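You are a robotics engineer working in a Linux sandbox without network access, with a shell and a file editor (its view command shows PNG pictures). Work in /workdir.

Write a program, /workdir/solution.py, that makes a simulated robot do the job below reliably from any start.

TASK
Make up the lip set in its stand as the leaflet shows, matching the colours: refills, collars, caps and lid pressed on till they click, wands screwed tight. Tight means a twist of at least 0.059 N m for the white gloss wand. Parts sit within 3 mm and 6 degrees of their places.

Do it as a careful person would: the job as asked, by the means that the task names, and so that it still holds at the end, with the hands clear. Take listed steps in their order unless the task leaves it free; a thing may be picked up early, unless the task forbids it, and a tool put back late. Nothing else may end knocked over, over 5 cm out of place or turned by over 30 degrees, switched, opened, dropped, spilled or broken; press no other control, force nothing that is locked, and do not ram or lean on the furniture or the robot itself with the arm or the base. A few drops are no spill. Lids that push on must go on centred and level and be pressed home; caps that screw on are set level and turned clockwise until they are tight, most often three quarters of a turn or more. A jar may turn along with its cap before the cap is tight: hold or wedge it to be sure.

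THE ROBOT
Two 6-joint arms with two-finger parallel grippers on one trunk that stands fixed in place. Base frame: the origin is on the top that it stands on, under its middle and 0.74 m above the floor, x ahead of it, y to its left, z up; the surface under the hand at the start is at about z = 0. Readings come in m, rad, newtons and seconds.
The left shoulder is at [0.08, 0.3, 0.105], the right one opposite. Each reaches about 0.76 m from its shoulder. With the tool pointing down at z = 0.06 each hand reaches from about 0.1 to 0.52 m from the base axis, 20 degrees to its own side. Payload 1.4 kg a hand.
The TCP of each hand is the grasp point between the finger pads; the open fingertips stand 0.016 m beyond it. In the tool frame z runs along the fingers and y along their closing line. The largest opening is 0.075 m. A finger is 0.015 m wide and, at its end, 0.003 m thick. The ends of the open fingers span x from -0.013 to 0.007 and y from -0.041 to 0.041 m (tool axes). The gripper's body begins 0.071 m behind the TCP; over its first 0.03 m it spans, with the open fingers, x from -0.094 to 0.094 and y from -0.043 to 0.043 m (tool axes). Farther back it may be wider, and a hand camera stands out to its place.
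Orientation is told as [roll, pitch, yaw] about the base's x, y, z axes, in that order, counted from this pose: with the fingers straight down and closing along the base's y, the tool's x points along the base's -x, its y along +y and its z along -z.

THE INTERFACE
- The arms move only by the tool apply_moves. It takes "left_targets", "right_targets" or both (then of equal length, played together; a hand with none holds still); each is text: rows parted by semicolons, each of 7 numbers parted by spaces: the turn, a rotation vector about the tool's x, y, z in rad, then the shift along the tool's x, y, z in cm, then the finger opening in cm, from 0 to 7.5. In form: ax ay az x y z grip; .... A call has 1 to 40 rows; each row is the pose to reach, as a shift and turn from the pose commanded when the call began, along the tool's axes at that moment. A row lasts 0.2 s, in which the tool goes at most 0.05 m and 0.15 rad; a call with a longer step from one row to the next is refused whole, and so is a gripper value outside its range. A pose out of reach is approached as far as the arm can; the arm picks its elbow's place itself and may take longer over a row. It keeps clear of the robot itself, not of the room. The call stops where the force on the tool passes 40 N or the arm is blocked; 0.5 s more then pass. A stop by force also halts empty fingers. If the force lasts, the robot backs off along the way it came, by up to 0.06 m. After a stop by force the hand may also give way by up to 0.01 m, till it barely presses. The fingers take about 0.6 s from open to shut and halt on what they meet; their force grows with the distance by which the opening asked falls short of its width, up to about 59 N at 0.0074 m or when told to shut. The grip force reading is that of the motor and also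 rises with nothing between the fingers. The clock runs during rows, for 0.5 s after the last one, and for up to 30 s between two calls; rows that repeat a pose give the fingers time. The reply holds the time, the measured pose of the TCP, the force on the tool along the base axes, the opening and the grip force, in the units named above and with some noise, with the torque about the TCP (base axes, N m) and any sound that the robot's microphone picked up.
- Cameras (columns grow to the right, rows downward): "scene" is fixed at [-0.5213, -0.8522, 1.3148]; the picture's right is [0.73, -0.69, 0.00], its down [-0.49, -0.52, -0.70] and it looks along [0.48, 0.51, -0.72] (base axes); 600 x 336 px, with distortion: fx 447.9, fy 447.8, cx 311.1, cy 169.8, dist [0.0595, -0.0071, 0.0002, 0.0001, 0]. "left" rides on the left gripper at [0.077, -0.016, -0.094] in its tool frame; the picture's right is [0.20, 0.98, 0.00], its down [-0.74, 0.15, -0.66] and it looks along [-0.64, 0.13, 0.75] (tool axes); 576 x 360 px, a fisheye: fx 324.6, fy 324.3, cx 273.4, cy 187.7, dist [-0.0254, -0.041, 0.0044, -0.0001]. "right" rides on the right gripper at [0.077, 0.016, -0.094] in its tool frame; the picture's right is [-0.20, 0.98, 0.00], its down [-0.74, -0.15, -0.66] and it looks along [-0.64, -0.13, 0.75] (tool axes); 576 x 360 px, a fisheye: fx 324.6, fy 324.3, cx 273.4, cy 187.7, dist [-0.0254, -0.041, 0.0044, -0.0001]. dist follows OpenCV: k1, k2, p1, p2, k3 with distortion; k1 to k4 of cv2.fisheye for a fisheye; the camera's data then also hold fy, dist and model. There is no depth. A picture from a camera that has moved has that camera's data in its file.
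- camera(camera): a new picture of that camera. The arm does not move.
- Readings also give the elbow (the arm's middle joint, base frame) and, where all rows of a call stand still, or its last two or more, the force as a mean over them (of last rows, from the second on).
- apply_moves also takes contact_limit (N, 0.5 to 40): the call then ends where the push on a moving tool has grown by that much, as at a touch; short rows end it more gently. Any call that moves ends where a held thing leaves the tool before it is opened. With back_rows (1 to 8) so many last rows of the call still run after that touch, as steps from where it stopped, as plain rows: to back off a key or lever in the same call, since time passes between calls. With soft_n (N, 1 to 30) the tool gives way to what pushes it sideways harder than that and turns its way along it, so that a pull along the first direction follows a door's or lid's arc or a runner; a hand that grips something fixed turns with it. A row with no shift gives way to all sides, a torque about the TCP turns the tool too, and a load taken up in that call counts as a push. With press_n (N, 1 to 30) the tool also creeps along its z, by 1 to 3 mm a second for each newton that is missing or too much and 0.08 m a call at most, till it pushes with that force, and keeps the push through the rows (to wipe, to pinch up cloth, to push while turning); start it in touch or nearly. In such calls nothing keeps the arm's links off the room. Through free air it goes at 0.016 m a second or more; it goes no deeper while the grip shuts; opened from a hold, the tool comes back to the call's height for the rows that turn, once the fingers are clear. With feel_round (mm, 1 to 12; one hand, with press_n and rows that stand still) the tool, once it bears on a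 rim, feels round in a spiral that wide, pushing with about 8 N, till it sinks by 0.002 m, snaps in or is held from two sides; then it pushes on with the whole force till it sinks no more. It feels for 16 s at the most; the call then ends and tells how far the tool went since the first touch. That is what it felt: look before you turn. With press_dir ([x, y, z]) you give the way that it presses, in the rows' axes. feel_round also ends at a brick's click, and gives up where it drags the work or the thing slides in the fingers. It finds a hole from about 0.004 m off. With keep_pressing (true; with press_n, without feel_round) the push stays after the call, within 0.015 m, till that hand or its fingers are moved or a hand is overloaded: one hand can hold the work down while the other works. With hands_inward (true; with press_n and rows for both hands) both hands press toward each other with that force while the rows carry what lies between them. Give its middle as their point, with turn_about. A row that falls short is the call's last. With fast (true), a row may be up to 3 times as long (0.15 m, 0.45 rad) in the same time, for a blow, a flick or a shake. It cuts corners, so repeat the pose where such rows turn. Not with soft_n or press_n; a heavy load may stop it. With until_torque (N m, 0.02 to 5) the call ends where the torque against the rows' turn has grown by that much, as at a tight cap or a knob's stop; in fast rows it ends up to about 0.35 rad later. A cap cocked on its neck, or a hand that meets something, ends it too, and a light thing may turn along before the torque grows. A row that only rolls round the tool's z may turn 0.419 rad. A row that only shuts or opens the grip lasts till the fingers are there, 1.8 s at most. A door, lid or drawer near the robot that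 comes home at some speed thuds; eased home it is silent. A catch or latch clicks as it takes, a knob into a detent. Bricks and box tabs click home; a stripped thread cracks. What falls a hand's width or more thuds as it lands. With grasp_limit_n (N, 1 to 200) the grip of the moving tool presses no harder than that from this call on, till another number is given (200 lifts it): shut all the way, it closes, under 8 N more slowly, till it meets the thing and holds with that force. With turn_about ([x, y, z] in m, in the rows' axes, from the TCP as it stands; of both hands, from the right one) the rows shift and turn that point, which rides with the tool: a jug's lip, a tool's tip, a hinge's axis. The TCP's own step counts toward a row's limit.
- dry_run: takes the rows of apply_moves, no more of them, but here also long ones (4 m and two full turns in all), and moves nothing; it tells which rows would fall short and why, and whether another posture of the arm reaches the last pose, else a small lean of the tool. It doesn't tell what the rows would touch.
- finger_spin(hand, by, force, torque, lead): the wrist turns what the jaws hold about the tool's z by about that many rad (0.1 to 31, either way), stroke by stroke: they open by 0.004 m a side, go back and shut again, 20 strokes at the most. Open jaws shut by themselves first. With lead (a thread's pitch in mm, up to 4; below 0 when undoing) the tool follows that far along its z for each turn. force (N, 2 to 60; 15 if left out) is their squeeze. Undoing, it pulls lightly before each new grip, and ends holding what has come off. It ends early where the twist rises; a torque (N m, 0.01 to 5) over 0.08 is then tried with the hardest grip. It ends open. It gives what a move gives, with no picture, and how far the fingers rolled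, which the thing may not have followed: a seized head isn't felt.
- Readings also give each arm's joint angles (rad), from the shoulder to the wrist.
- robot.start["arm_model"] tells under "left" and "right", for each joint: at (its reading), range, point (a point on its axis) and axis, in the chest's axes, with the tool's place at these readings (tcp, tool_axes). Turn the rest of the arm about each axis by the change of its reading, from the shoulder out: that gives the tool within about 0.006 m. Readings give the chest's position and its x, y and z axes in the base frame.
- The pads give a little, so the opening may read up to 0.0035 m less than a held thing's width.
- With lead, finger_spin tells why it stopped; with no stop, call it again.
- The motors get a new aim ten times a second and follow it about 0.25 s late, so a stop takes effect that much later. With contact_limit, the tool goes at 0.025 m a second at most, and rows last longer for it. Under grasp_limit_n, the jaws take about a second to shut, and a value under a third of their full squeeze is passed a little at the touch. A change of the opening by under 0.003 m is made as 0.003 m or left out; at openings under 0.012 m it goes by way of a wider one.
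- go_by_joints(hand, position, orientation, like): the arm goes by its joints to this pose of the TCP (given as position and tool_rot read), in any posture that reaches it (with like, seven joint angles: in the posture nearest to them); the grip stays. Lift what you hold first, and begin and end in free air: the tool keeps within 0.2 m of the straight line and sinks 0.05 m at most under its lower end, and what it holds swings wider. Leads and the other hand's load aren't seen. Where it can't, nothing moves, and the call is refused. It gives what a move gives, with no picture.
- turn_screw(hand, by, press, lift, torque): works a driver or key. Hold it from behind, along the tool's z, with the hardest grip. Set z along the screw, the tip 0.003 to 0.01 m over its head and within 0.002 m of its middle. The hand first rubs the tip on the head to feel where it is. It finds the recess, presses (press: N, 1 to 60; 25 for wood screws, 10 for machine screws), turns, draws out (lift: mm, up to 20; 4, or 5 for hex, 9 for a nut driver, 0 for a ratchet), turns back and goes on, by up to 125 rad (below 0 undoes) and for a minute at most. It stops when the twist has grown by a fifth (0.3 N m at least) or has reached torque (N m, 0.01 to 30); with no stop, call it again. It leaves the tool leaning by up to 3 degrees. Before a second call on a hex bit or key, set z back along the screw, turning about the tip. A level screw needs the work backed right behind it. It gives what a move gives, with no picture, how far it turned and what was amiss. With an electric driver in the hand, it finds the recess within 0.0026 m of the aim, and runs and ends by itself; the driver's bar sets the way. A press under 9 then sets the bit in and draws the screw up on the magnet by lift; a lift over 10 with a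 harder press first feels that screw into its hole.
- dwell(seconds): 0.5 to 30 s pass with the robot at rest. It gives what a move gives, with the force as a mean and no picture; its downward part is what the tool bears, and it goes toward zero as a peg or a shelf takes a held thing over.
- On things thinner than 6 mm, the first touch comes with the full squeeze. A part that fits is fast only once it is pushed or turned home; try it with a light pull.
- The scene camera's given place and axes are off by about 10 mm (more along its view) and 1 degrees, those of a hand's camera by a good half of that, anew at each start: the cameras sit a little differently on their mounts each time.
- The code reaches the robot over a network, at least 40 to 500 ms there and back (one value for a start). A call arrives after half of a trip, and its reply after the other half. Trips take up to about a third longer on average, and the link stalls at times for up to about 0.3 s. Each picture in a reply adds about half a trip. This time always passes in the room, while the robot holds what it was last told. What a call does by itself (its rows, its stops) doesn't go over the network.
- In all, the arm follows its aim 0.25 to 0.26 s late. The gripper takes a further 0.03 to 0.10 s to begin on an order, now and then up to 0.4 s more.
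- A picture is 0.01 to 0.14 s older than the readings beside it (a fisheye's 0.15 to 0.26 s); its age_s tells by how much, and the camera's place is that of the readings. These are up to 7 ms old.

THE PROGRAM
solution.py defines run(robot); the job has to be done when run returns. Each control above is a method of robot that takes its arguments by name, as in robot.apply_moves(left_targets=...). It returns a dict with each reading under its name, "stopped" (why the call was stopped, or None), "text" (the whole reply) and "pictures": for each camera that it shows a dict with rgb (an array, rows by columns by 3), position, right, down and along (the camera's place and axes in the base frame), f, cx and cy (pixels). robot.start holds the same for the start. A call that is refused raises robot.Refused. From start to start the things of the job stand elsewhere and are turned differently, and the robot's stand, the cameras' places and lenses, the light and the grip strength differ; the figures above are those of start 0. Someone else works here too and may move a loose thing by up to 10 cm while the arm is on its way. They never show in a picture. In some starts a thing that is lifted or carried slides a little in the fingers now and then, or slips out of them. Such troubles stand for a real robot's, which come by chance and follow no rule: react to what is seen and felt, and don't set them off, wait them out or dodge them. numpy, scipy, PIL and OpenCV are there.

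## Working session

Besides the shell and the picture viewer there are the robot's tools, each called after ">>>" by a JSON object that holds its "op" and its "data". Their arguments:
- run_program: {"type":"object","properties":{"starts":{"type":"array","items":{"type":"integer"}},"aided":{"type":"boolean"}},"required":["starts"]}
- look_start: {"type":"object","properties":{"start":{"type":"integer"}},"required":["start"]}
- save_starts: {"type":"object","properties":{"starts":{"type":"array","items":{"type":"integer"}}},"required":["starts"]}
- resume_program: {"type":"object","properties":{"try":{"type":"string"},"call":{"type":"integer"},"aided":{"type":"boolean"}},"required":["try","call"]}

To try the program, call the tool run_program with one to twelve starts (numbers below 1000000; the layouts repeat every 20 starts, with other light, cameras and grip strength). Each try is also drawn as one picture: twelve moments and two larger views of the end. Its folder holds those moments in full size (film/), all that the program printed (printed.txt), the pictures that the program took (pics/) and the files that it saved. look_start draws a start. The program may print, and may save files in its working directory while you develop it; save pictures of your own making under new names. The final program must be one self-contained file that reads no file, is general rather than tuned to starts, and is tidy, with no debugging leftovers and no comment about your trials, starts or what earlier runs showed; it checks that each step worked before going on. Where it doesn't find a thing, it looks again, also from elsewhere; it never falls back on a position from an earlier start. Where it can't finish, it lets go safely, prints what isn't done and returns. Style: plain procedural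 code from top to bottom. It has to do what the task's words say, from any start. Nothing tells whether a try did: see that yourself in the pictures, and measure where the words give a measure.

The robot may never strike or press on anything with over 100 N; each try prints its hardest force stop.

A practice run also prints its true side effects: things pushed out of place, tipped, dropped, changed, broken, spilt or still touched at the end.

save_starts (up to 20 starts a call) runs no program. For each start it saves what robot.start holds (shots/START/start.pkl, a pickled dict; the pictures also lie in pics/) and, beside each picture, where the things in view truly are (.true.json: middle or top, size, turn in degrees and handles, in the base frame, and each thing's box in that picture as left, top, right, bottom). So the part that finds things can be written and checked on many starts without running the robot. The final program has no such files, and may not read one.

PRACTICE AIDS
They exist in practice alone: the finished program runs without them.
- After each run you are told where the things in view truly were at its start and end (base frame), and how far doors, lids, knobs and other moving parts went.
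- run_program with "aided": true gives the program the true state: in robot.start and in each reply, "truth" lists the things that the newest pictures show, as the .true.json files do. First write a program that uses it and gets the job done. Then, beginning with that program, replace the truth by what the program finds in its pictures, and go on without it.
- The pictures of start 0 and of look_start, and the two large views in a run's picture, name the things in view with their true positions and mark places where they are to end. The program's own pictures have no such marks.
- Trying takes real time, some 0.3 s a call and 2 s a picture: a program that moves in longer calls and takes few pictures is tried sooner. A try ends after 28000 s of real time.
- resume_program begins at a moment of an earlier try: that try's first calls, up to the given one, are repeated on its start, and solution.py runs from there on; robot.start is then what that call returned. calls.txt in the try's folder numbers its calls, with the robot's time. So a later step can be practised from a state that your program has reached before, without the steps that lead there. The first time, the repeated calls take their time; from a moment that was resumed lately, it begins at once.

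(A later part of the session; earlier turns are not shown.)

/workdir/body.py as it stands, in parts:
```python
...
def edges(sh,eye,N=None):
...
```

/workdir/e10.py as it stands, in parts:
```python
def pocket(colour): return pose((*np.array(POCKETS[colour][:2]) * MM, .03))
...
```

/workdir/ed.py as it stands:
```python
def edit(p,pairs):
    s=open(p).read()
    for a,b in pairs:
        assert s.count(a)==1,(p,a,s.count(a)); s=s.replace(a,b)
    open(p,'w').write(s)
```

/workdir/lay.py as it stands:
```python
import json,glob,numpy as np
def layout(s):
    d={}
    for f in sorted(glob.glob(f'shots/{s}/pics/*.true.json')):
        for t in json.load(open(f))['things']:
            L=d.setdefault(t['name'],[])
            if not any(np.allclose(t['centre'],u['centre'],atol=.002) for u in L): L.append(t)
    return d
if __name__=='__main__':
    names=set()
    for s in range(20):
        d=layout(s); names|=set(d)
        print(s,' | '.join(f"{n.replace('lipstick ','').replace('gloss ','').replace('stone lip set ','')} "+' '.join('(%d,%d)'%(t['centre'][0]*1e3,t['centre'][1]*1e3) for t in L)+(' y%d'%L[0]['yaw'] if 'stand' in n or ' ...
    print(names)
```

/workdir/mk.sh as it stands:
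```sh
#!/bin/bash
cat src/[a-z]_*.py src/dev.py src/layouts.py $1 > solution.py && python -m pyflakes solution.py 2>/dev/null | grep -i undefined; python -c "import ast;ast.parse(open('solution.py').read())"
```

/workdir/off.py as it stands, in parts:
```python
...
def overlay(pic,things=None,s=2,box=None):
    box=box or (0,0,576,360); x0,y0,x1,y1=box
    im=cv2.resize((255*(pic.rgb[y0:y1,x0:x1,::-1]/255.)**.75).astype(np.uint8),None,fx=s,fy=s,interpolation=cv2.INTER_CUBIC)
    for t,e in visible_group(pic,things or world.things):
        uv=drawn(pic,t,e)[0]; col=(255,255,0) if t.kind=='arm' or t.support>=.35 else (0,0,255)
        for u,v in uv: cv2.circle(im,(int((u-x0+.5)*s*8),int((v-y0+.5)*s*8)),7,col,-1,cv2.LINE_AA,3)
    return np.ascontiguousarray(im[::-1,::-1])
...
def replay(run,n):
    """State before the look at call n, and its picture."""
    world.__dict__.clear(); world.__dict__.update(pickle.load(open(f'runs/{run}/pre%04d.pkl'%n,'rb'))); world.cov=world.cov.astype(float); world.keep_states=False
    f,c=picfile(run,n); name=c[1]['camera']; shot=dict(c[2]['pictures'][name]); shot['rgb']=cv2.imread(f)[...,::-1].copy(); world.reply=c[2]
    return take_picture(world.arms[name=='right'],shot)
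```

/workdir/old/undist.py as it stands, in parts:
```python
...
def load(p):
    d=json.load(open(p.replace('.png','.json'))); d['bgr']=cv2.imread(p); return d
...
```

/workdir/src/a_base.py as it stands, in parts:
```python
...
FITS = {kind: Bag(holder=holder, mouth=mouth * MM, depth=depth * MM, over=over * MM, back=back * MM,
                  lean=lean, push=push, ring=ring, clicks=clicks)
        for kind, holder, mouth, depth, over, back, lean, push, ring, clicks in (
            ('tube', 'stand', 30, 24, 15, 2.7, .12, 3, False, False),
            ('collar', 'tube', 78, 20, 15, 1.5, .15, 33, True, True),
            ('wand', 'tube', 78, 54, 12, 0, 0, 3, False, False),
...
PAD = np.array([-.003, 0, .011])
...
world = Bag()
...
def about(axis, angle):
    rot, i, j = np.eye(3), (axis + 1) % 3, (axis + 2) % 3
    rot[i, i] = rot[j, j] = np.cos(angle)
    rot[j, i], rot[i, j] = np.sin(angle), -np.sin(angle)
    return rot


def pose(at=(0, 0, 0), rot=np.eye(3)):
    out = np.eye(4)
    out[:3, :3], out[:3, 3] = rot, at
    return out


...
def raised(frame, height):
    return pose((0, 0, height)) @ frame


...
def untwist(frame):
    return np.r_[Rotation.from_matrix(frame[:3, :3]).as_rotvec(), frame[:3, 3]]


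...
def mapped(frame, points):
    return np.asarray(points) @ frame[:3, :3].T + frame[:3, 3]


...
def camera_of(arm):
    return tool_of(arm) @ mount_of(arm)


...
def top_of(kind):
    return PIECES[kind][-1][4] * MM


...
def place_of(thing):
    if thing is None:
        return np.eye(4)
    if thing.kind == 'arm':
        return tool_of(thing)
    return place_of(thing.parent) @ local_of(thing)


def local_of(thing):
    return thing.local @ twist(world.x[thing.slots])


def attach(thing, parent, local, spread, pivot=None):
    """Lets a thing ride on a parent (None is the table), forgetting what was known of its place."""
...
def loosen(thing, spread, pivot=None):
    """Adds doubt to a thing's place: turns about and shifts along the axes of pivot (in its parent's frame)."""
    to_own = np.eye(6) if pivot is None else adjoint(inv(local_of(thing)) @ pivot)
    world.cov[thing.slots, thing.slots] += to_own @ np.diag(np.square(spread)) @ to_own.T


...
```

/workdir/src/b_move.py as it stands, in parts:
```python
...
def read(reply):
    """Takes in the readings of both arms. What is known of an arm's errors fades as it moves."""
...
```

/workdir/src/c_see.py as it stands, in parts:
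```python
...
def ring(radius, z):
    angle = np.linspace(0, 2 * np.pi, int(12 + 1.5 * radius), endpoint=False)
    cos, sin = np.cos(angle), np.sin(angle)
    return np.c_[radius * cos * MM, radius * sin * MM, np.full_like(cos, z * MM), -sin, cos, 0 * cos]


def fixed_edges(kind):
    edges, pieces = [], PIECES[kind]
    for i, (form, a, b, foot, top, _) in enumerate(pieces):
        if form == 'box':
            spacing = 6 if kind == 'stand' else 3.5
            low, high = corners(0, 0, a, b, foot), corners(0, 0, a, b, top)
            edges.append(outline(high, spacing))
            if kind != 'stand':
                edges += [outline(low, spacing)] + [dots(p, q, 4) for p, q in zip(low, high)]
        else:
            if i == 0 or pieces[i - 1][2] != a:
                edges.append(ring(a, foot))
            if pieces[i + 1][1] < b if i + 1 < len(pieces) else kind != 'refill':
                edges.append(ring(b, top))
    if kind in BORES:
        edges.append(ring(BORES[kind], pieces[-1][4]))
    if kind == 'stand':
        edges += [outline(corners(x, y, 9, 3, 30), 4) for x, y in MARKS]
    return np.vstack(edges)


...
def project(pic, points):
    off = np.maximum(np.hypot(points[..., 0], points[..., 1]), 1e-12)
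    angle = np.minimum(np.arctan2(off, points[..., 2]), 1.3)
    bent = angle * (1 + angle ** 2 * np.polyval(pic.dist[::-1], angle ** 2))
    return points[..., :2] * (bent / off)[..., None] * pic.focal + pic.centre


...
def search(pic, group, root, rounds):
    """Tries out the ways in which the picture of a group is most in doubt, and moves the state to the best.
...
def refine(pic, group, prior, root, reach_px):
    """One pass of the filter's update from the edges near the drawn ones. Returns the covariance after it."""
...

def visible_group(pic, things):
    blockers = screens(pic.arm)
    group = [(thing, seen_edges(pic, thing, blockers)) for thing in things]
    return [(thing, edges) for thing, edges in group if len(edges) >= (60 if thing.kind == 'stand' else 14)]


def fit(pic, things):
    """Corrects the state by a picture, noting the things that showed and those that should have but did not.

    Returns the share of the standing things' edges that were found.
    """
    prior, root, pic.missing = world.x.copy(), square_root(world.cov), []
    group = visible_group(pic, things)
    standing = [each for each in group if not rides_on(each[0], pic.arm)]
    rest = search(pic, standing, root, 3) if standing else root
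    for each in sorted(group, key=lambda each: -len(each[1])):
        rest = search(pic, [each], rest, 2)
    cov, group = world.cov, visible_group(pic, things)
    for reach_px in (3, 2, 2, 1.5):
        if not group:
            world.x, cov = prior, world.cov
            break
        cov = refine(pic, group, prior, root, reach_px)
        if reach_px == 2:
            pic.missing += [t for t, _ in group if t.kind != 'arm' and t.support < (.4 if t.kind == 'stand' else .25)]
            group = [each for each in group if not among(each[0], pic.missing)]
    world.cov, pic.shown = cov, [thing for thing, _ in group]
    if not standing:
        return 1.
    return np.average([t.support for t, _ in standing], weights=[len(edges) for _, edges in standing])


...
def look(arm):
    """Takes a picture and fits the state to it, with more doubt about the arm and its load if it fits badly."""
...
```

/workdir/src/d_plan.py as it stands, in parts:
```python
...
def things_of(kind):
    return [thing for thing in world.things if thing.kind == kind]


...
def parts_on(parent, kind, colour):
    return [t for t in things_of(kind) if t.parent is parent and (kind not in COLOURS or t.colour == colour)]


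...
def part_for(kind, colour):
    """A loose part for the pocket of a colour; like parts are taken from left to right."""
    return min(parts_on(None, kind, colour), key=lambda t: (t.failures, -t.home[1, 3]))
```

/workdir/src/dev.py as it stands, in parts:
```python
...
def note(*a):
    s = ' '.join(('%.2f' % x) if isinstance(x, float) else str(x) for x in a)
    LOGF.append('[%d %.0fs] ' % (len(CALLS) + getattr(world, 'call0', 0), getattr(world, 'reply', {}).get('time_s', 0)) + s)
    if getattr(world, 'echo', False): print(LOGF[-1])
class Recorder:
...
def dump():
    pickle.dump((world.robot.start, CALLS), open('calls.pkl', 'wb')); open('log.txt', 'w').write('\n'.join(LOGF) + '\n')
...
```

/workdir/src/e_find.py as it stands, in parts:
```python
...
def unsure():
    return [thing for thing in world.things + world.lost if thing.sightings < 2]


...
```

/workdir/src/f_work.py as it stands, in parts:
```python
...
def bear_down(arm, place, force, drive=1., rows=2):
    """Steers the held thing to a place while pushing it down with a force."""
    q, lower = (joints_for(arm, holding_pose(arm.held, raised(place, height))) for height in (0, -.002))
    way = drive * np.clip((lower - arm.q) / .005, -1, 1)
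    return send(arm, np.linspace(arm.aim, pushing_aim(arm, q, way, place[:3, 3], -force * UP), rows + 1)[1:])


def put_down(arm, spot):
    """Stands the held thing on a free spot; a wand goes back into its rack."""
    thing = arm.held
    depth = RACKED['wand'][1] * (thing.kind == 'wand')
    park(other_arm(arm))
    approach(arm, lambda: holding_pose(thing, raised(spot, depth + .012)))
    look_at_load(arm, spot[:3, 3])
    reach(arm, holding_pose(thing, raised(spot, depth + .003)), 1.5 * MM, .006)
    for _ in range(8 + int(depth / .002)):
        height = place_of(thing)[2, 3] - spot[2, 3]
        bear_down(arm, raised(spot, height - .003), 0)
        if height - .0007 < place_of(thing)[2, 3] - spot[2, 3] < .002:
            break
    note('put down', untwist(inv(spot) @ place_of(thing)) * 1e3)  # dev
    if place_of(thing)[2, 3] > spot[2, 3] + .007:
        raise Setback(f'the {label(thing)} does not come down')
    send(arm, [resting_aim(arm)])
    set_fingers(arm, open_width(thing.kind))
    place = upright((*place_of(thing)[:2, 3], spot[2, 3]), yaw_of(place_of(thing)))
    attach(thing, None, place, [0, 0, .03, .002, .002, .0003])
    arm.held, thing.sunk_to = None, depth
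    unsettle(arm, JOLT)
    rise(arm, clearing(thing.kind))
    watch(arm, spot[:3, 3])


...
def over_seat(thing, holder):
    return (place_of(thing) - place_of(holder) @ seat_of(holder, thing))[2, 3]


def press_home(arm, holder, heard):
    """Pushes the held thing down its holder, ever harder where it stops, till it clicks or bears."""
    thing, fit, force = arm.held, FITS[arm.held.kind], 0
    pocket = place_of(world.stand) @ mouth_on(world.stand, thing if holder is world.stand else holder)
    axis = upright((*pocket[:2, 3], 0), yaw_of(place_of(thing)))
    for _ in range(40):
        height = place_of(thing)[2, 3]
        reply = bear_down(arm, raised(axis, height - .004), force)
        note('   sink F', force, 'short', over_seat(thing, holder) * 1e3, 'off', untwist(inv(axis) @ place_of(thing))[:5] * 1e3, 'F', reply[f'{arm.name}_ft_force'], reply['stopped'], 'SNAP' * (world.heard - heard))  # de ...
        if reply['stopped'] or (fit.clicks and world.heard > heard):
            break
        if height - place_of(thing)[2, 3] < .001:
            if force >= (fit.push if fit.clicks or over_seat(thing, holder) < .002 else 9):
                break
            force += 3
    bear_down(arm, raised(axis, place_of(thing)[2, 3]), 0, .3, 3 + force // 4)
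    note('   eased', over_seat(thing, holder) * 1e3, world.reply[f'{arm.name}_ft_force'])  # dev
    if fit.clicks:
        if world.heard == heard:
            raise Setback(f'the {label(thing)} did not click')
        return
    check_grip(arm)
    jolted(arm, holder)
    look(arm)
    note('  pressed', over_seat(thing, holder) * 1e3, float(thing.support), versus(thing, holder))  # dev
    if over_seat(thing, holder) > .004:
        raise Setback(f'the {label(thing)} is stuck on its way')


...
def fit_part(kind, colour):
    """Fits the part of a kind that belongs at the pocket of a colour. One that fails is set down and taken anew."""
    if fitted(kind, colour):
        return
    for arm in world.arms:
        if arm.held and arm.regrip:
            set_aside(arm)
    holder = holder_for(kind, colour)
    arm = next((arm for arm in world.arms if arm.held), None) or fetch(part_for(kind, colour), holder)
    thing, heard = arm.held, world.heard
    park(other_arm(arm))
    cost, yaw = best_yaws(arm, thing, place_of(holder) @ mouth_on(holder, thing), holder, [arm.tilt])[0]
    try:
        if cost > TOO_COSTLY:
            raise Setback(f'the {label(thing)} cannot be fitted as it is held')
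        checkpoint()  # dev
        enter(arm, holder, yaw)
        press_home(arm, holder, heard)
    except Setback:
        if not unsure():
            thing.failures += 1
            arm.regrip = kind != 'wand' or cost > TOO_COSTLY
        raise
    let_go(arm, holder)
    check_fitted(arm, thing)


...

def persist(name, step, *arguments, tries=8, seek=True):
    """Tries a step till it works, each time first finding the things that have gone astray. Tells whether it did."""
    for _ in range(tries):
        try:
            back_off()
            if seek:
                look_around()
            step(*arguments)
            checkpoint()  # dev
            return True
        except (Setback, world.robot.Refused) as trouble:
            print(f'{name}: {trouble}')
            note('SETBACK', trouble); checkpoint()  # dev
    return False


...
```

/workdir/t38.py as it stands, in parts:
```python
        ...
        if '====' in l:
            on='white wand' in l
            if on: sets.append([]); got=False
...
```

```bash
cd /workdir && python - <<'E'
from ed import edit
edit('src/c_see.py',[("""    for each in sorted(group, key=lambda each: -len(each[1])):
        rest = search(pic, [each], rest, 2)
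""","""    for each in sorted(group, key=lambda each: -len(each[1])):
        rest = seek_load(pic, each, rest) if each[0] is pic.arm.held else search(pic, [each], rest, 2)
"""),("""def visible_group(pic, things):
""","""def seek_load(pic, load, root):
    \"\"\"Searches for the held thing, but leaves it where it was unless that fits worse: edges behind it may mislead.\"\"\"
    prior, trials = world.x, []
    rest = search(pic, [load], root, 2)
    for start in (prior, world.x):
        world.x = start
        for reach_px in (3, 2, 1.5):
            refine(pic, [load], prior, root, reach_px)
        trials.append((load[0].support, world.x))
    world.x = max(trials, key=lambda trial: trial[0])[1]
    return rest


def visible_group(pic, things):
""")])
E
sed -i "s/on='white wand' in l/on=KIND in l.split('====')[1].split()[1]/; s/^runs=/KIND=os.environ.get('KIND','wand'); runs=/" t38.py
python t38.py w_new.pkl 031 030 > o2.txt; tail -48 o2.txt | cut -c1-170
```

```text
030_start43 [289, 291, 294] pitch [ 3.  7. -2.] x [ 0.2 -0.2  0.2] z [0.6 0.7 1. ] sup [0.82 0.76 0.72]
030_start43 [327, 329, 335] pitch [ 8. 13.  7.] x [-0.7 -0.8 -0.1] z [0.8 0.5 0.4] sup [0.83 0.82 0.79]
030_start43 [370, 372, 376] pitch [ 9.  5. -4.] x [0.2 0.5 0.7] z [0.  0.  0.4] sup [0.92 0.85 0.8 ]
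030_start48 [276, 278, 281] pitch [ 4. -2. -6.] x [0.2 0.4 0.7] z [0.3 0.5 0.6] sup [0.73 0.78 0.78]
030_start48 [326, 328, 331] pitch [ 2. 12.  4.] x [-0.4 -1.  -0.5] z [1.  0.7 1. ] sup [0.74 0.76 0.68]
030_start48 [365, 367, 370] pitch [ 6. 13. 10.] x [-0.1 -0.6 -0.6] z [0.5 0.5 0.7] sup [0.83 0.82 0.6 ]
030_start56 [291, 293, 299] pitch [12. 19. 11.] x [-1.5 -1.5 -1.3] z [0.6 0.4 0.6] sup [0.82 0.77 0.77]
030_start56 [335, 337, 345] pitch [18. 15.  8.] x [-0.8 -0.7 -0.5] z [0.3 0.3 0.4] sup [0.88 0.81 0.83]
030_start56 [376, 378, 382] pitch [8. 9. 4.] x [-0.4 -0.6 -0.3] z [0.7 0.7 0.8] sup [0.91 0.77 0.75]
030_start58 [290, 292, 295] pitch [11. 11. 10.] x [-0.4 -0.7 -0.7] z [0.6 0.9 0.9] sup [0.98 0.89 0.89]
030_start58 [340, 342, 344] pitch [15. 13. 17.] x [-0.7 -0.8 -1. ] z [1.3 1.4 1.2] sup [0.96 0.93 0.96]
030_start58 [375, 377, 380] pitch [13. 10. 15.] x [-0.8 -0.4 -0.3] z [0.9 0.8 0.6] sup [0.81 0.81 0.71]
030_start65 [274, 276, 278] pitch [13.  5. -2.] x [-0.4 -0.3 -0. ] z [0.2 0.6 0.8] sup [0.81 0.84 0.8 ]
030_start65 [313, 315, 321] pitch [15. 19. 16.] x [-1.3 -1.6 -1.6] z [-0.7 -0.8 -0.7] sup [0.89 0.84 0.87]
030_start65 [363, 365, 369] pitch [9. 9. 1.] x [-0.1  0.   0.1] z [0.6 0.5 0.9] sup [0.87 0.79 0.73]
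030_start66 [283, 285, 289] pitch [ 2. -2.  2.] x [-0.1  0.4  0.1] z [0.2 0.1 0. ] sup [0.61 0.65 0.6 ]
030_start66 [328, 330, 332] pitch [ 9. 19. 13.] x [-0.5 -0.8 -0.5] z [ 0.3 -0.1  0.1] sup [0.69 0.76 0.68]
030_start66 [371, 373, 376] pitch [-2. 11.  0.] x [0.6 0.  0.4] z [ 0.3 -0.2  0.2] sup [0.62 0.7  0.6 ]
031_start70 [463, 465, 467] pitch [11.  9.  8.] x [-0.2 -0.2 -0.4] z [0.2 0.3 0.6] sup [0.73 0.78 0.77]
031_start70 [576, 578, 581] pitch [10.  5. 16.] x [ 0.6  0.2 -0.2] z [0.2 0.8 0.5] sup [0.71 0.8  0.54]
031_start71 [277, 279, 283] pitch [ 5. -7.  6.] x [-0.1  0.3 -0.4] z [0.5 0.9 0.5] sup [0.71 0.84 0.7 ]
031_start71 [410, 412, 415] pitch [ 5. 10.  2.] x [-0.1 -0.4 -0.2] z [0.5 0.5 0.8] sup [0.83 0.78 0.67]
031_start71 [518, 520, 522] pitch [5. 7. 3.] x [-0.5 -0.5 -0.4] z [-0.2 -0.3 -0.1] sup [0.87 0.84 0.77]
031_start72 [285, 287, 289] pitch [2. 8. 5.] x [-0.3 -0.3 -0.2] z [-0.1 -0.5 -0.4] sup [0.76 0.77 0.72]
031_start72 [408, 410, 414] pitch [5. 6. 6.] x [-0.4 -0.5 -0.5] z [0.1 0.1 0.2] sup [0.96 0.86 0.83]
031_start72 [522, 524, 526] pitch [12. 13.  8.] x [-0.8 -0.8 -0.8] z [0.4 0.4 0.7] sup [0.9  0.9  0.81]
031_start73 [271, 273, 276] pitch [ 5.  4. -5.] x [0.6 0.6 0.9] z [-0.5 -0.5 -0.4] sup [0.76 0.79 0.74]
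031_start74 [253, 255, 257] pitch [10.  9.  8.] x [-1.  -1.  -0.9] z [0.1 0.2 0.1] sup [0.64 0.65 0.6 ]
031_start74 [371, 373, 376] pitch [10. 19. 13.] x [-1.  -1.6 -1.5] z [-0.9 -0.9 -0.7] sup [0.76 0.79 0.88]
031_start74 [481, 483, 487] pitch [6. 6. 6.] x [-0.1 -0.3  0.1] z [0.2 0.4 0.1] sup [0.68 0.9  0.89]
031_start75 [430, 432, 441] pitch [-36.  43.  43.] x [ 1.1 -3.  -3.2] z [-1.5 -0.8 -0.8] sup [0.75 0.78 0.78]
031_start75 [567, 569, 572] pitch [ 19. -18.  15.] x [-1.   0.4 -0.8] z [-0.2  0.3 -0.2] sup [0.85 0.87 0.85]
031_start76 [293, 295, 299] pitch [0. 4. 2.] x [ 0.  -0.  -0.1] z [-0.1 -0.3 -0.2] sup [0.78 0.88 0.82]
031_start76 [415, 417, 422] pitch [-10. -10.  -8.] x [0.9 0.9 0.8] z [-1.4 -1.4 -1.4] sup [0.74 0.76 0.8 ]
031_start76 [527, 529, 534] pitch [-2.  6.  2.] x [-0.  -0.3 -0.2] z [ 0.1 -0.   0.1] sup [0.85 0.69 0.75]
031_start78 [269, 271, 273] pitch [7. 7. 8.] x [-0.2 -0.3 -0.3] z [-0.4 -0.3 -0.4] sup [0.96 0.96 0.94]
031_start78 [523, 525, 527] pitch [0. 7. 2.] x [-0.1 -0.   0.3] z [1.1 0.7 0.7] sup [0.83 0.9  0.82]
mean [-0.13  7.   -0.01 -0.34 -0.05  0.21  0.79] 
std [4.41 9.26 0.06 0.69 0.29 0.59 0.09] 
within [2.65 7.46 0.03 0.38 0.15 0.15 0.05]
```

```bash
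cd /workdir && cat > t39.py <<'E'
from off import *
ims=[]; run=sys.argv[1]; ns=list(map(int,sys.argv[2:])); base=replay(run,ns[0]).arm.held.local.copy()
for n in ns:
    pic=replay(run,n); w=pic.arm.held
    attach(w,pic.arm,base,[.008,.012,.008,.0006,.0003,.0007],pose(PAD)); loosen(w,[.004,.03,.004,.001,.0001,.002],pose(PAD)); look(pic.arm,pic)
    u,v=project(pic,mapped(inv(camera_of(pic.arm))@place_of(w),(0,0,top_of(w.kind)*.55))); u,v=int(u),int(v)
    box=(max(u-40,0),max(v-95,0),max(u-40,0)+80,max(v-95,0)+190)
    im=overlay(pic,s=6,box=box); cv2.putText(im,'%d %s'%(n,(untwist(inv(base)@local_of(w))*1e3).round(0)),(5,22),0,.6,(0,0,255),2); ims.append(im)
cv2.imwrite('v/a.png',np.hstack(ims))
E
python t39.py 031_start75 430 432 441
```

```text
(no output)
```

View /workdir/v/a.png

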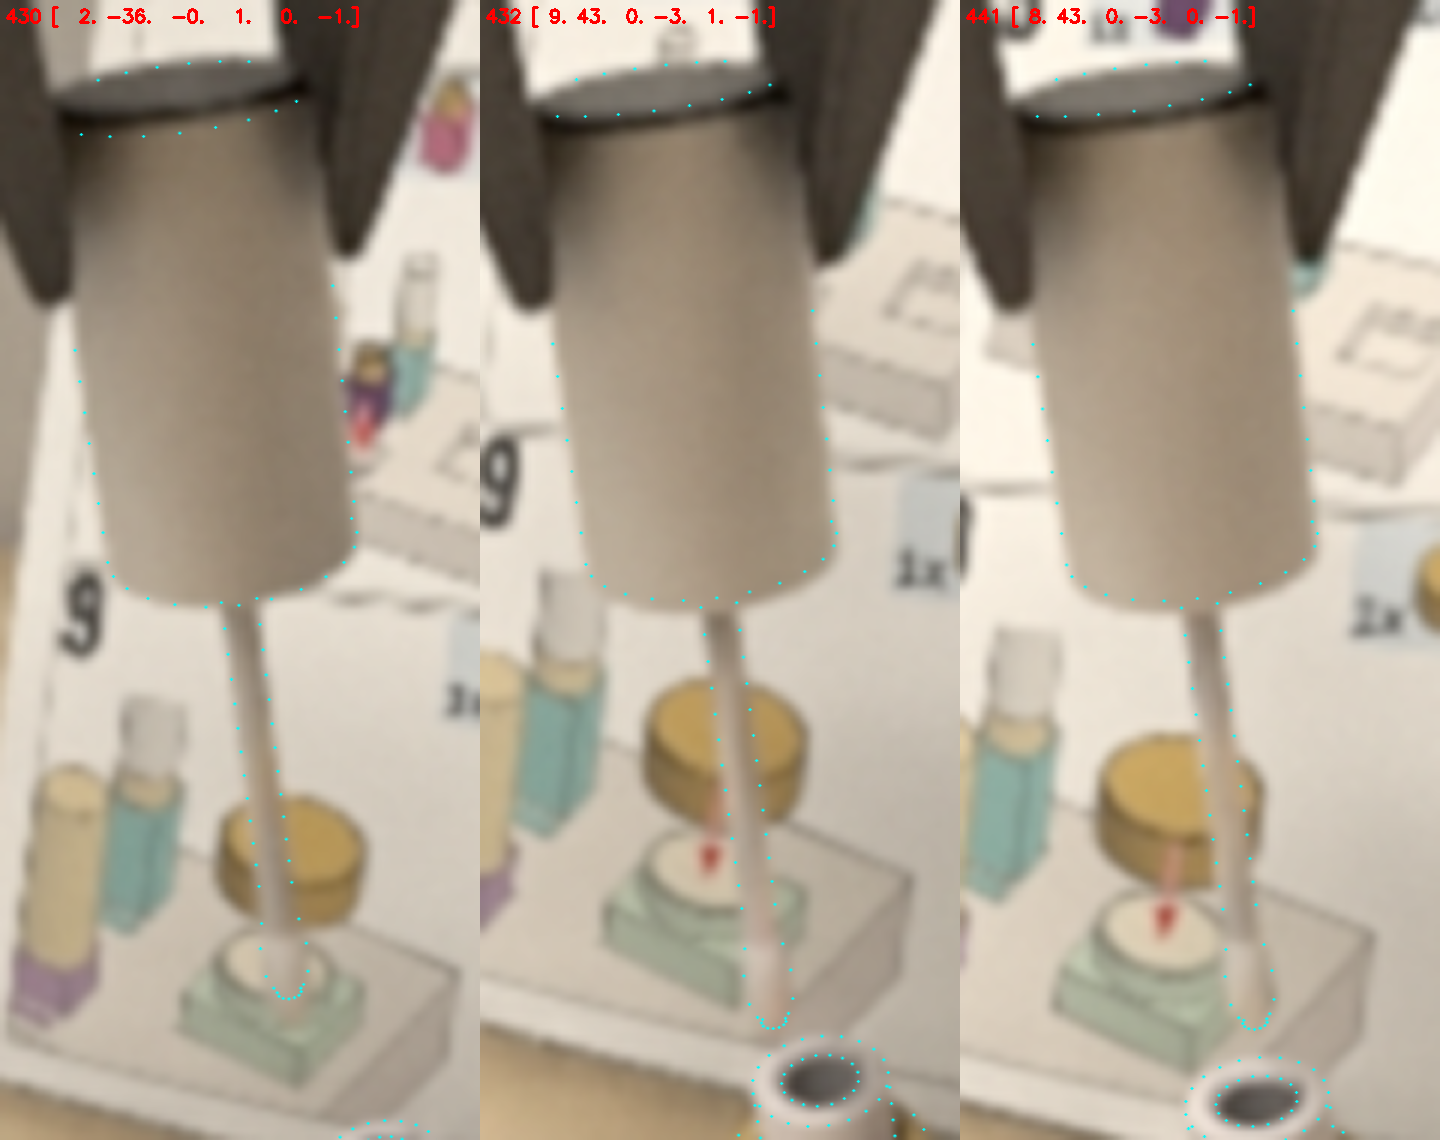

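```bash
cd /workdir && sed -i "s/^KIND=/if os.environ.get('OLD'): seek_load=lambda pic,e,r: search(pic,[e],r,2)\nKIND=/" t38.py && (for k in tube collar case refill; do for o in 1 ""; do echo $k old=$o; KIND=$k OLD=$o python t38.py w.pkl 031 | tail -3; done; done > o1.txt 2>&1 &  for k in cap pot lid; do for o in 1 ""; do echo $k old=$o; KIND=$k OLD=$o python t38.py w2.pkl 031 | tail -3; done; done > o2.txt 2>&1; wait); cat o1.txt o2.txt
```

```text
tube old=1
mean [ 2.66 -6.19 -1.17  0.41  0.04 -0.2   0.7 ] 
std [ 6.41 11.87  3.89  0.64  0.32  0.74  0.07] 
within [2.75 7.77 2.12 0.41 0.16 0.14 0.04]
tube old=
mean [ 2.66 -6.19 -1.17  0.41  0.04 -0.2   0.7 ] 
std [ 6.41 11.87  3.89  0.64  0.32  0.74  0.07] 
within [2.75 7.77 2.12 0.41 0.16 0.14 0.04]
collar old=1
mean [-0.16  7.84  0.05 -0.16 -0.07  0.47  0.71] 
std [ 1.58 27.08  0.09  0.43  0.15  0.56  0.11] 
within [ 1.32 20.4   0.03  0.2   0.06  0.17  0.05]
collar old=
mean [-0.16  7.84  0.05 -0.16 -0.07  0.47  0.71] 
std [ 1.58 27.08  0.09  0.43  0.15  0.56  0.11] 
within [ 1.32 20.4   0.03  0.2   0.06  0.17  0.05]
case old=1
mean [ -3.34 -19.35   0.95   0.45  -0.05   0.17   0.71] 
std [ 8.2  13.52  4.28  0.46  0.2   0.69  0.08] 
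within [3.17 6.43 3.07 0.26 0.11 0.09 0.03]
case old=
mean [ -3.34 -19.35   0.95   0.45  -0.05   0.17   0.71] 
std [ 8.2  13.52  4.28  0.46  0.2   0.69  0.08] 
within [3.17 6.43 3.07 0.26 0.11 0.09 0.03]
refill old=1
mean [  1.79 -13.74  -0.01  -0.03   0.12   0.24   0.74] 
std [ 5.44 11.61  0.08  0.3   0.22  0.43  0.07] 
within [2.35 8.79 0.02 0.19 0.07 0.2  0.06]
refill old=
mean [  1.79 -13.74  -0.01  -0.03   0.12   0.24   0.74] 
std [ 5.44 11.61  0.08  0.3   0.22  0.43  0.07] 
within [2.35 8.79 0.02 0.19 0.07 0.2  0.06]
cap old=1
mean [ 4.05  3.89 -0.   -0.41  0.25  0.34  0.81] 
std [ 6.1  13.39  0.1   0.89  0.33  0.77  0.1 ] 
within [2.94 6.85 0.04 0.34 0.18 0.4  0.07]
cap old=
mean [ 4.05  3.89 -0.   -0.41  0.25  0.34  0.81] 
std [ 6.1  13.39  0.1   0.89  0.33  0.77  0.1 ] 
within [2.94 6.85 0.04 0.34 0.18 0.4  0.07]
pot old=1
mean [-2.15 -9.84  0.94  0.24 -0.09  0.15  0.61] 
std [ 4.12 17.55  3.43  0.46  0.17  0.49  0.06] 
within [3.24 8.68 1.5  0.25 0.11 0.32 0.04]
pot old=
mean [-2.15 -9.84  0.94  0.24 -0.09  0.15  0.61] 
std [ 4.12 17.55  3.43  0.46  0.17  0.49  0.06] 
within [3.24 8.68 1.5  0.25 0.11 0.32 0.04]
lid old=1
mean [ 2.33  2.09 -0.03  0.09  0.13  0.    0.88] 
std [4.09 7.87 0.07 0.25 0.07 0.38 0.07] 
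within [2.16 5.33 0.01 0.2  0.03 0.34 0.06]
lid old=
mean [ 2.33  2.09 -0.03  0.09  0.13  0.    0.88] 
std [4.09 7.87 0.07 0.25 0.07 0.38 0.07] 
within [2.16 5.33 0.01 0.2  0.03 0.34 0.06]
```

```bash
cd /workdir && sed -i "s/^if os.environ.get('OLD'): seek_load=/import off\nif os.environ.get('OLD'): off.seek_load=/" t38.py && (for k in tube collar case refill; do echo $k old; KIND=$k OLD=1 python t38.py w.pkl 031 | tail -3; done > o1.txt 2>&1 &  for k in cap pot lid; do echo $k old; KIND=$k OLD=1 python t38.py w2.pkl 031 | tail -3; done > o2.txt 2>&1; wait); cat o1.txt o2.txt
```

```text
tube old
mean [ 2.56 -4.89 -1.28  0.33  0.04 -0.15  0.68] 
std [ 6.53 14.26  4.26  0.68  0.32  0.82  0.07] 
within [ 2.94 10.3   2.42  0.5   0.16  0.19  0.05]
collar old
mean [ 0.   17.98  0.04 -0.18 -0.05  0.49  0.69] 
std [ 1.55 24.76  0.08  0.39  0.14  0.57  0.11] 
within [ 1.29 16.72  0.03  0.17  0.05  0.18  0.06]
case old
mean [ -3.2  -19.58   1.01   0.46  -0.05   0.17   0.71] 
std [ 8.25 11.91  3.9   0.42  0.19  0.71  0.08] 
within [3.24 5.74 2.78 0.23 0.11 0.1  0.03]
refill old
mean [  1.82 -14.81  -0.    -0.01   0.12   0.2    0.73] 
std [ 5.27 13.84  0.08  0.34  0.22  0.47  0.07] 
within [ 2.65 10.73  0.02  0.19  0.07  0.25  0.06]
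cap old
mean [ 3.   10.    0.01 -0.59  0.21  0.58  0.79] 
std [ 6.14 17.12  0.11  0.92  0.33  0.87  0.11] 
within [ 3.05 10.39  0.06  0.43  0.18  0.56  0.08]
pot old
mean [-1.99 -7.52  1.13  0.2  -0.08  0.17  0.61] 
std [ 4.53 20.41  3.36  0.49  0.17  0.47  0.06] 
within [ 3.56 10.28  1.51  0.22  0.11  0.29  0.04]
lid old
mean [ 2.75  7.03 -0.    0.03  0.12  0.09  0.86] 
std [ 3.8  15.7   0.09  0.3   0.09  0.4   0.1 ] 
within [ 2.68 12.75  0.05  0.25  0.04  0.38  0.08]
```

```bash
cd /workdir && cat > t40.py <<'E'
import re,glob,sys,numpy as np,collections
D=collections.defaultdict(list)
for d in sorted(sum([glob.glob('runs/%s_*'%k) for k in sys.argv[1:]],[])):
    L=open(d+'/log.txt').read().split('\n')
    for i,l in enumerate(L):
        if 'ENTERED' in l: kind=l.split()[-2]; n=0; first=None; seen=-float(re.search(r'seen +\[(.*?)\]',L[i-1]).group(1).split()[-1])
        if ' sink F' in l:
            m=re.search(r'sink F ([\d.]+) short (\S+)',l); F,s=float(m.group(1)),float(m.group(2)); n+=1
            if first is None: first=s
        if ' pressed ' in l: D[kind].append((F,s,float(l.split()[3]),n,d[5:],l.split()[0][1:]))
for k,v in D.items():
    a=np.array([x[:4] for x in v]); print(k,len(v),'F',collections.Counter(a[:,0]),'short',np.percentile(a[:,1],[0,10,50,90,97]).round(1),'pressed',np.percentile(a[:,2],[0,10,50,90,97]).round(1),'steps',np.percentile(a[:,3],[50,100]))
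    print('   ',[x for x in v if (x[2]>2.5 or x[0]>3) and x[2]<30])
E
python t40.py 029 030 031 032; grep -n "SETBACK" -B14 runs/029_start43/log.txt | grep -v "  look" | cut -c1-170 | head -70
```

```text
tube 73 F Counter({np.float64(3.0): 72, np.float64(9.0): 1}) short [-3.6 -2.7 -1.   0.4  1.3] pressed [-2.5 -1.3 -0.   1.7  2.1] steps [6. 9.]
    [(9.0, 22.02, 27.96, 6, '031_start75', '99')]
wand 81 F Counter({np.float64(3.0): 66, np.float64(9.0): 12, np.float64(6.0): 3}) short [-3.8 -2.2 -1.3  4.5 39. ] pressed [-1.9 -1.4 -0.6  6.2 41. ] steps [12. 20.]
    [(6.0, -0.13, 1.23, 11, '029_start43', '166'), (9.0, 4.66, 6.23, 13, '029_start43', '209'), (9.0, 5.1, 6.99, 16, '029_start43', '238'), (3.0, 1.58, 2.73, 10, '029_start43', '266'), (6.0, -0.96, 0.31, 10, '029_start43', '306'), (9.0, 1.12, 3.3, 16, '030_start66', '397'), (9.0, 3.09, 4.13, 15, '031_start74', '510'), (9.0, 6.41, 8.18, 7, '031_start75', '678'), (9.0, 4.33, 5.5, 11, '031_start75', '725'), (9.0, 4.51, 7.91, 12, '031_start75', '751'), (6.0, -1.0, -0.14, 19, '031_start76', '324')]
case 69 F Counter({np.float64(3.0): 69}) short [-4.1 -3.3 -1.6 -0.2  0.3] pressed [-2.6 -2.  -0.4  0.9  1.3] steps [5. 7.]
    []
pot 23 F Counter({np.float64(3.0): 23}) short [-3.8 -2.8 -1.1  0.2  1. ] pressed [-1.6 -1.5  0.6  1.8  2.3] steps [3. 5.]
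    []
168-[197 336s]    sink F 0 short 25.69 off [ 0.45  4.07  2.32 -1.07  0.62] F [6.6, 8.9, 4.5] None 
169-[198 337s]    sink F 0 short 20.73 off [ 2.38  2.1  -0.23 -0.39 -0.61] F [6.3, 9.3, 4.3] None 
170-[199 338s]    sink F 0 short 19.24 off [ 0.31 -2.73  1.33  0.43  0.51] F [5.7, 7.6, 4.8] None 
171-[200 339s]    sink F 0 short 14.24 off [ 2.36  0.27 -0.27  0.3  -0.76] F [3.8, 7.2, 3.8] None 
172-[201 340s]    sink F 0 short 9.29 off [1.48 2.48 0.4  0.05 0.8 ] F [5.6, 7.6, 3.4] None 
173-[202 341s]    sink F 0 short 7.44 off [ 1.34 -2.5   0.45  0.91 -0.59] F [4.8, 8.1, 3.2] None 
174-[203 342s]    sink F 0 short 6.60 off [  1.1  -11.38   1.54   1.93   0.85] F [5.5, 6.8, 3.7] None 
175-[204 344s]    sink F 3 short 5.18 off [ 0.25 -7.37  0.23  1.38 -0.36] F [-1.6, -1.5, 5.3] None 
176-[205 345s]    sink F 3 short 5.36 off [ 0.25 -7.33  2.23  1.36  0.97] F [3.0, 3.1, 8.4] None 
177-[206 346s]    sink F 6 short 4.98 off [ 0.26 -7.36  0.22  1.49 -0.17] F [3.4, 4.8, 11.9] None 
178-[207 347s]    sink F 9 short 4.66 off [ 0.29 -6.33  2.2   0.77  0.63] F [2.0, 3.8, 14.0] None 
179-[208 349s]    eased 6.13 [-2.9, -4.0, -2.9]
181-[209 349s]   pressed 6.23 0.60 ERR [-0.97 -0.52  1.23] tilt 2
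182:[209 349s] SETBACK the white wand is stuck on its way
--
200-[226 375s]    sink F 0 short 22.16 off [ 0.39 -2.11  2.7   1.07  0.64] F [6.2, 9.1, 4.1] None 
201-[227 376s]    sink F 0 short 19.70 off [ 0.38 -4.07  0.67  0.27  0.14] F [5.7, 9.1, 3.2] None 
202-[228 377s]    sink F 0 short 17.60 off [ 2.28 -5.09  1.15  1.31  0.19] F [3.5, 5.0, 3.4] None 
203-[229 378s]    sink F 0 short 15.59 off [ 0.37 -4.97  0.65  1.3   0.16] F [4.4, 6.9, 3.4] None 
204-[230 379s]    sink F 0 short 11.77 off [ 2.42 -1.97  1.06  1.1   0.31] F [4.8, 7.6, 3.0] None 
205-[231 380s]    sink F 0 short 7.85 off [0.58 0.2  1.51 0.16 0.87] F [5.1, 8.6, 3.6] None 
206-[232 382s]    sink F 0 short 7.33 off [ 0.32 -8.79  0.61  1.5  -0.03] F [5.0, 8.5, 4.6] None 
207-[233 383s]    sink F 3 short 6.08 off [ 0.44 -4.74  2.55  0.83  1.06] F [2.7, 4.8, 9.6] None 
208-[234 384s]    sink F 3 short 5.91 off [ 0.42 -5.77  0.56  0.95 -0.12] F [1.2, 2.0, 6.8] None 
209-[235 385s]    sink F 6 short 5.72 off [ 0.37 -7.74  1.58  0.92  0.5 ] F [3.7, 4.0, 11.3] None 
210-[236 386s]    sink F 9 short 5.10 off [-1.51 -5.67  2.06  0.68  0.3 ] F [1.4, 3.2, 14.5] None 
211-[237 388s]    eased 6.63 [-3.4, -6.0, -3.6]
213-[238 388s]   pressed 6.99 0.53 ERR [-1.   -1.7   1.99] tilt 2
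214:[238 388s] SETBACK the white wand is stuck on its way
```

```bash
cd /workdir && python - <<'E'
from ed import edit
edit('src/f_work.py',[("""    \"\"\"Pushes the held thing down its holder, ever harder where it stops, till it clicks or bears.\"\"\"
    thing, fit, force = arm.held, FITS[arm.held.kind], 0
""","""    \"\"\"Pushes the held thing down its holder: ever harder till it clicks, or, rocking it if it catches, to its seat.\"\"\"
    thing, fit, force, catches, rocking = arm.held, FITS[arm.held.kind], 1.5, 0, False
"""),("""        height = place_of(thing)[2, 3]
        reply = bear_down(arm, raised(axis, height - .004), force)
""","""        height, sway = place_of(thing)[2, 3], about(2, 2.8 * catches) @ (.006 * rocking, 0, 0)
        reply = bear_down(arm, pose(sway) @ raised(axis, height - .004), force)
"""),("""        if height - place_of(thing)[2, 3] < .001:
            if force >= (fit.push if fit.clicks or over_seat(thing, holder) < .002 else 9):
                break
            force += 3
    bear_down(arm, raised(axis, place_of(thing)[2, 3]), 0, .3, 3 + force // 4)
""","""        stalled = height - place_of(thing)[2, 3] < .001
        rocking = stalled and force >= fit.push
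        if rocking and (fit.clicks or catches == 8 or not .002 < over_seat(thing, holder) < .012):
            break
        catches += rocking
        force = min(fit.push, force + stalled * min(force, 3))
    bear_down(arm, raised(axis, place_of(thing)[2, 3]), 0, .3, 3 + int(force / 4))
"""),("""        if world.heard == heard:
            raise""","""        if world.heard == heard:
            thing.failures += 1
            raise"""),("""        if not unsure():
            thing.failures += 1
""","""        if not unsure():
"""),("def persist(name, step, *arguments, tries=8,","def persist(name, step, *arguments, tries=10,"),
("'SNAP' * (world.heard - heard))","'SNAP' * (world.heard - heard), 'ROCK' * int(rocking))")])
edit('src/d_plan.py',[("""    \"\"\"A loose part for the pocket of a colour; like parts are taken from left to right.\"\"\"
    return min(parts_on(None, kind, colour), key=lambda t: (t.failures, -t.home[1, 3]))
""","""    \"\"\"A loose part for the pocket of a colour. Like parts go from left to right; one that twice would not click waits.\"\"\"
    return min(parts_on(None, kind, colour), key=lambda t: (t.failures // 2, -t.home[1, 3]))
""")])
E
grep -n "failures" src/*.py | cut -c1-160; python t28.py 2>&1 | tail -15
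```

```text
src/d_plan.py:155:    return min(parts_on(None, kind, colour), key=lambda t: (t.failures // 2, -t.home[1, 3]))
src/dev.py:82:    thing = Bag(kind=kind, colour=colour, slots=new_slots(np.zeros(6)), done=False, sunk_to=0., support=1., home=place, sightings=2, failures=0, t
src/e_find.py:280:                                  home=None, sunk_to=0., support=0., sightings=0, alarms=0, failures=0,
src/f_work.py:265:            thing.failures += 1
```

```bash
cd /workdir && python - <<'E'
from ed import edit
edit('src/c_see.py',[("""            if pieces[i + 1][1] < b if i + 1 < len(pieces) else kind != 'refill':
                edges.append(ring(b, top))
""","""            has_rim = pieces[i + 1][1] < b if i + 1 < len(pieces) else kind != 'refill'
            if has_rim:
                edges.append(ring(b, top))
""")])
edit('src/d_plan.py',[("""A loose part for the pocket of a colour. Like parts go from left to right; one that twice would not click waits.""","""A loose part for a pocket. Like parts are taken from left to right, but one that twice did not click waits.""")])
edit('src/f_work.py',[("""Pushes the held thing down its holder: ever harder till it clicks, or, rocking it if it catches, to its seat.""","""Pushes the held thing down: ever harder till it clicks, or else to its seat, rocking it where it catches.""")])
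E
cat > e21.py <<'E'

_homes = note_homes
def note_homes():
    _homes()
    if int(world.robot.start['pictures']['left']['f'] * 1e4) % 1 == 0 and abs(place_of(world.stand)[0, 3]) < .41:
        for kind in ('collar', 'cap', 'wand'):
            a, b, c = sorted(things_of(kind), key=lambda t: -t.home[1, 3])
            if kind != 'wand': a.failures = b.failures = 2; c.failures = 1
        note('SHUFFLED')
_run = run
def run(robot):
    try: _run(Recorder(robot))
    except Exception as e: print(repr(e)); note(traceback.format_exc())
    finally: dump()
E
./mk.sh e21.py
```

```text
(no output)
```

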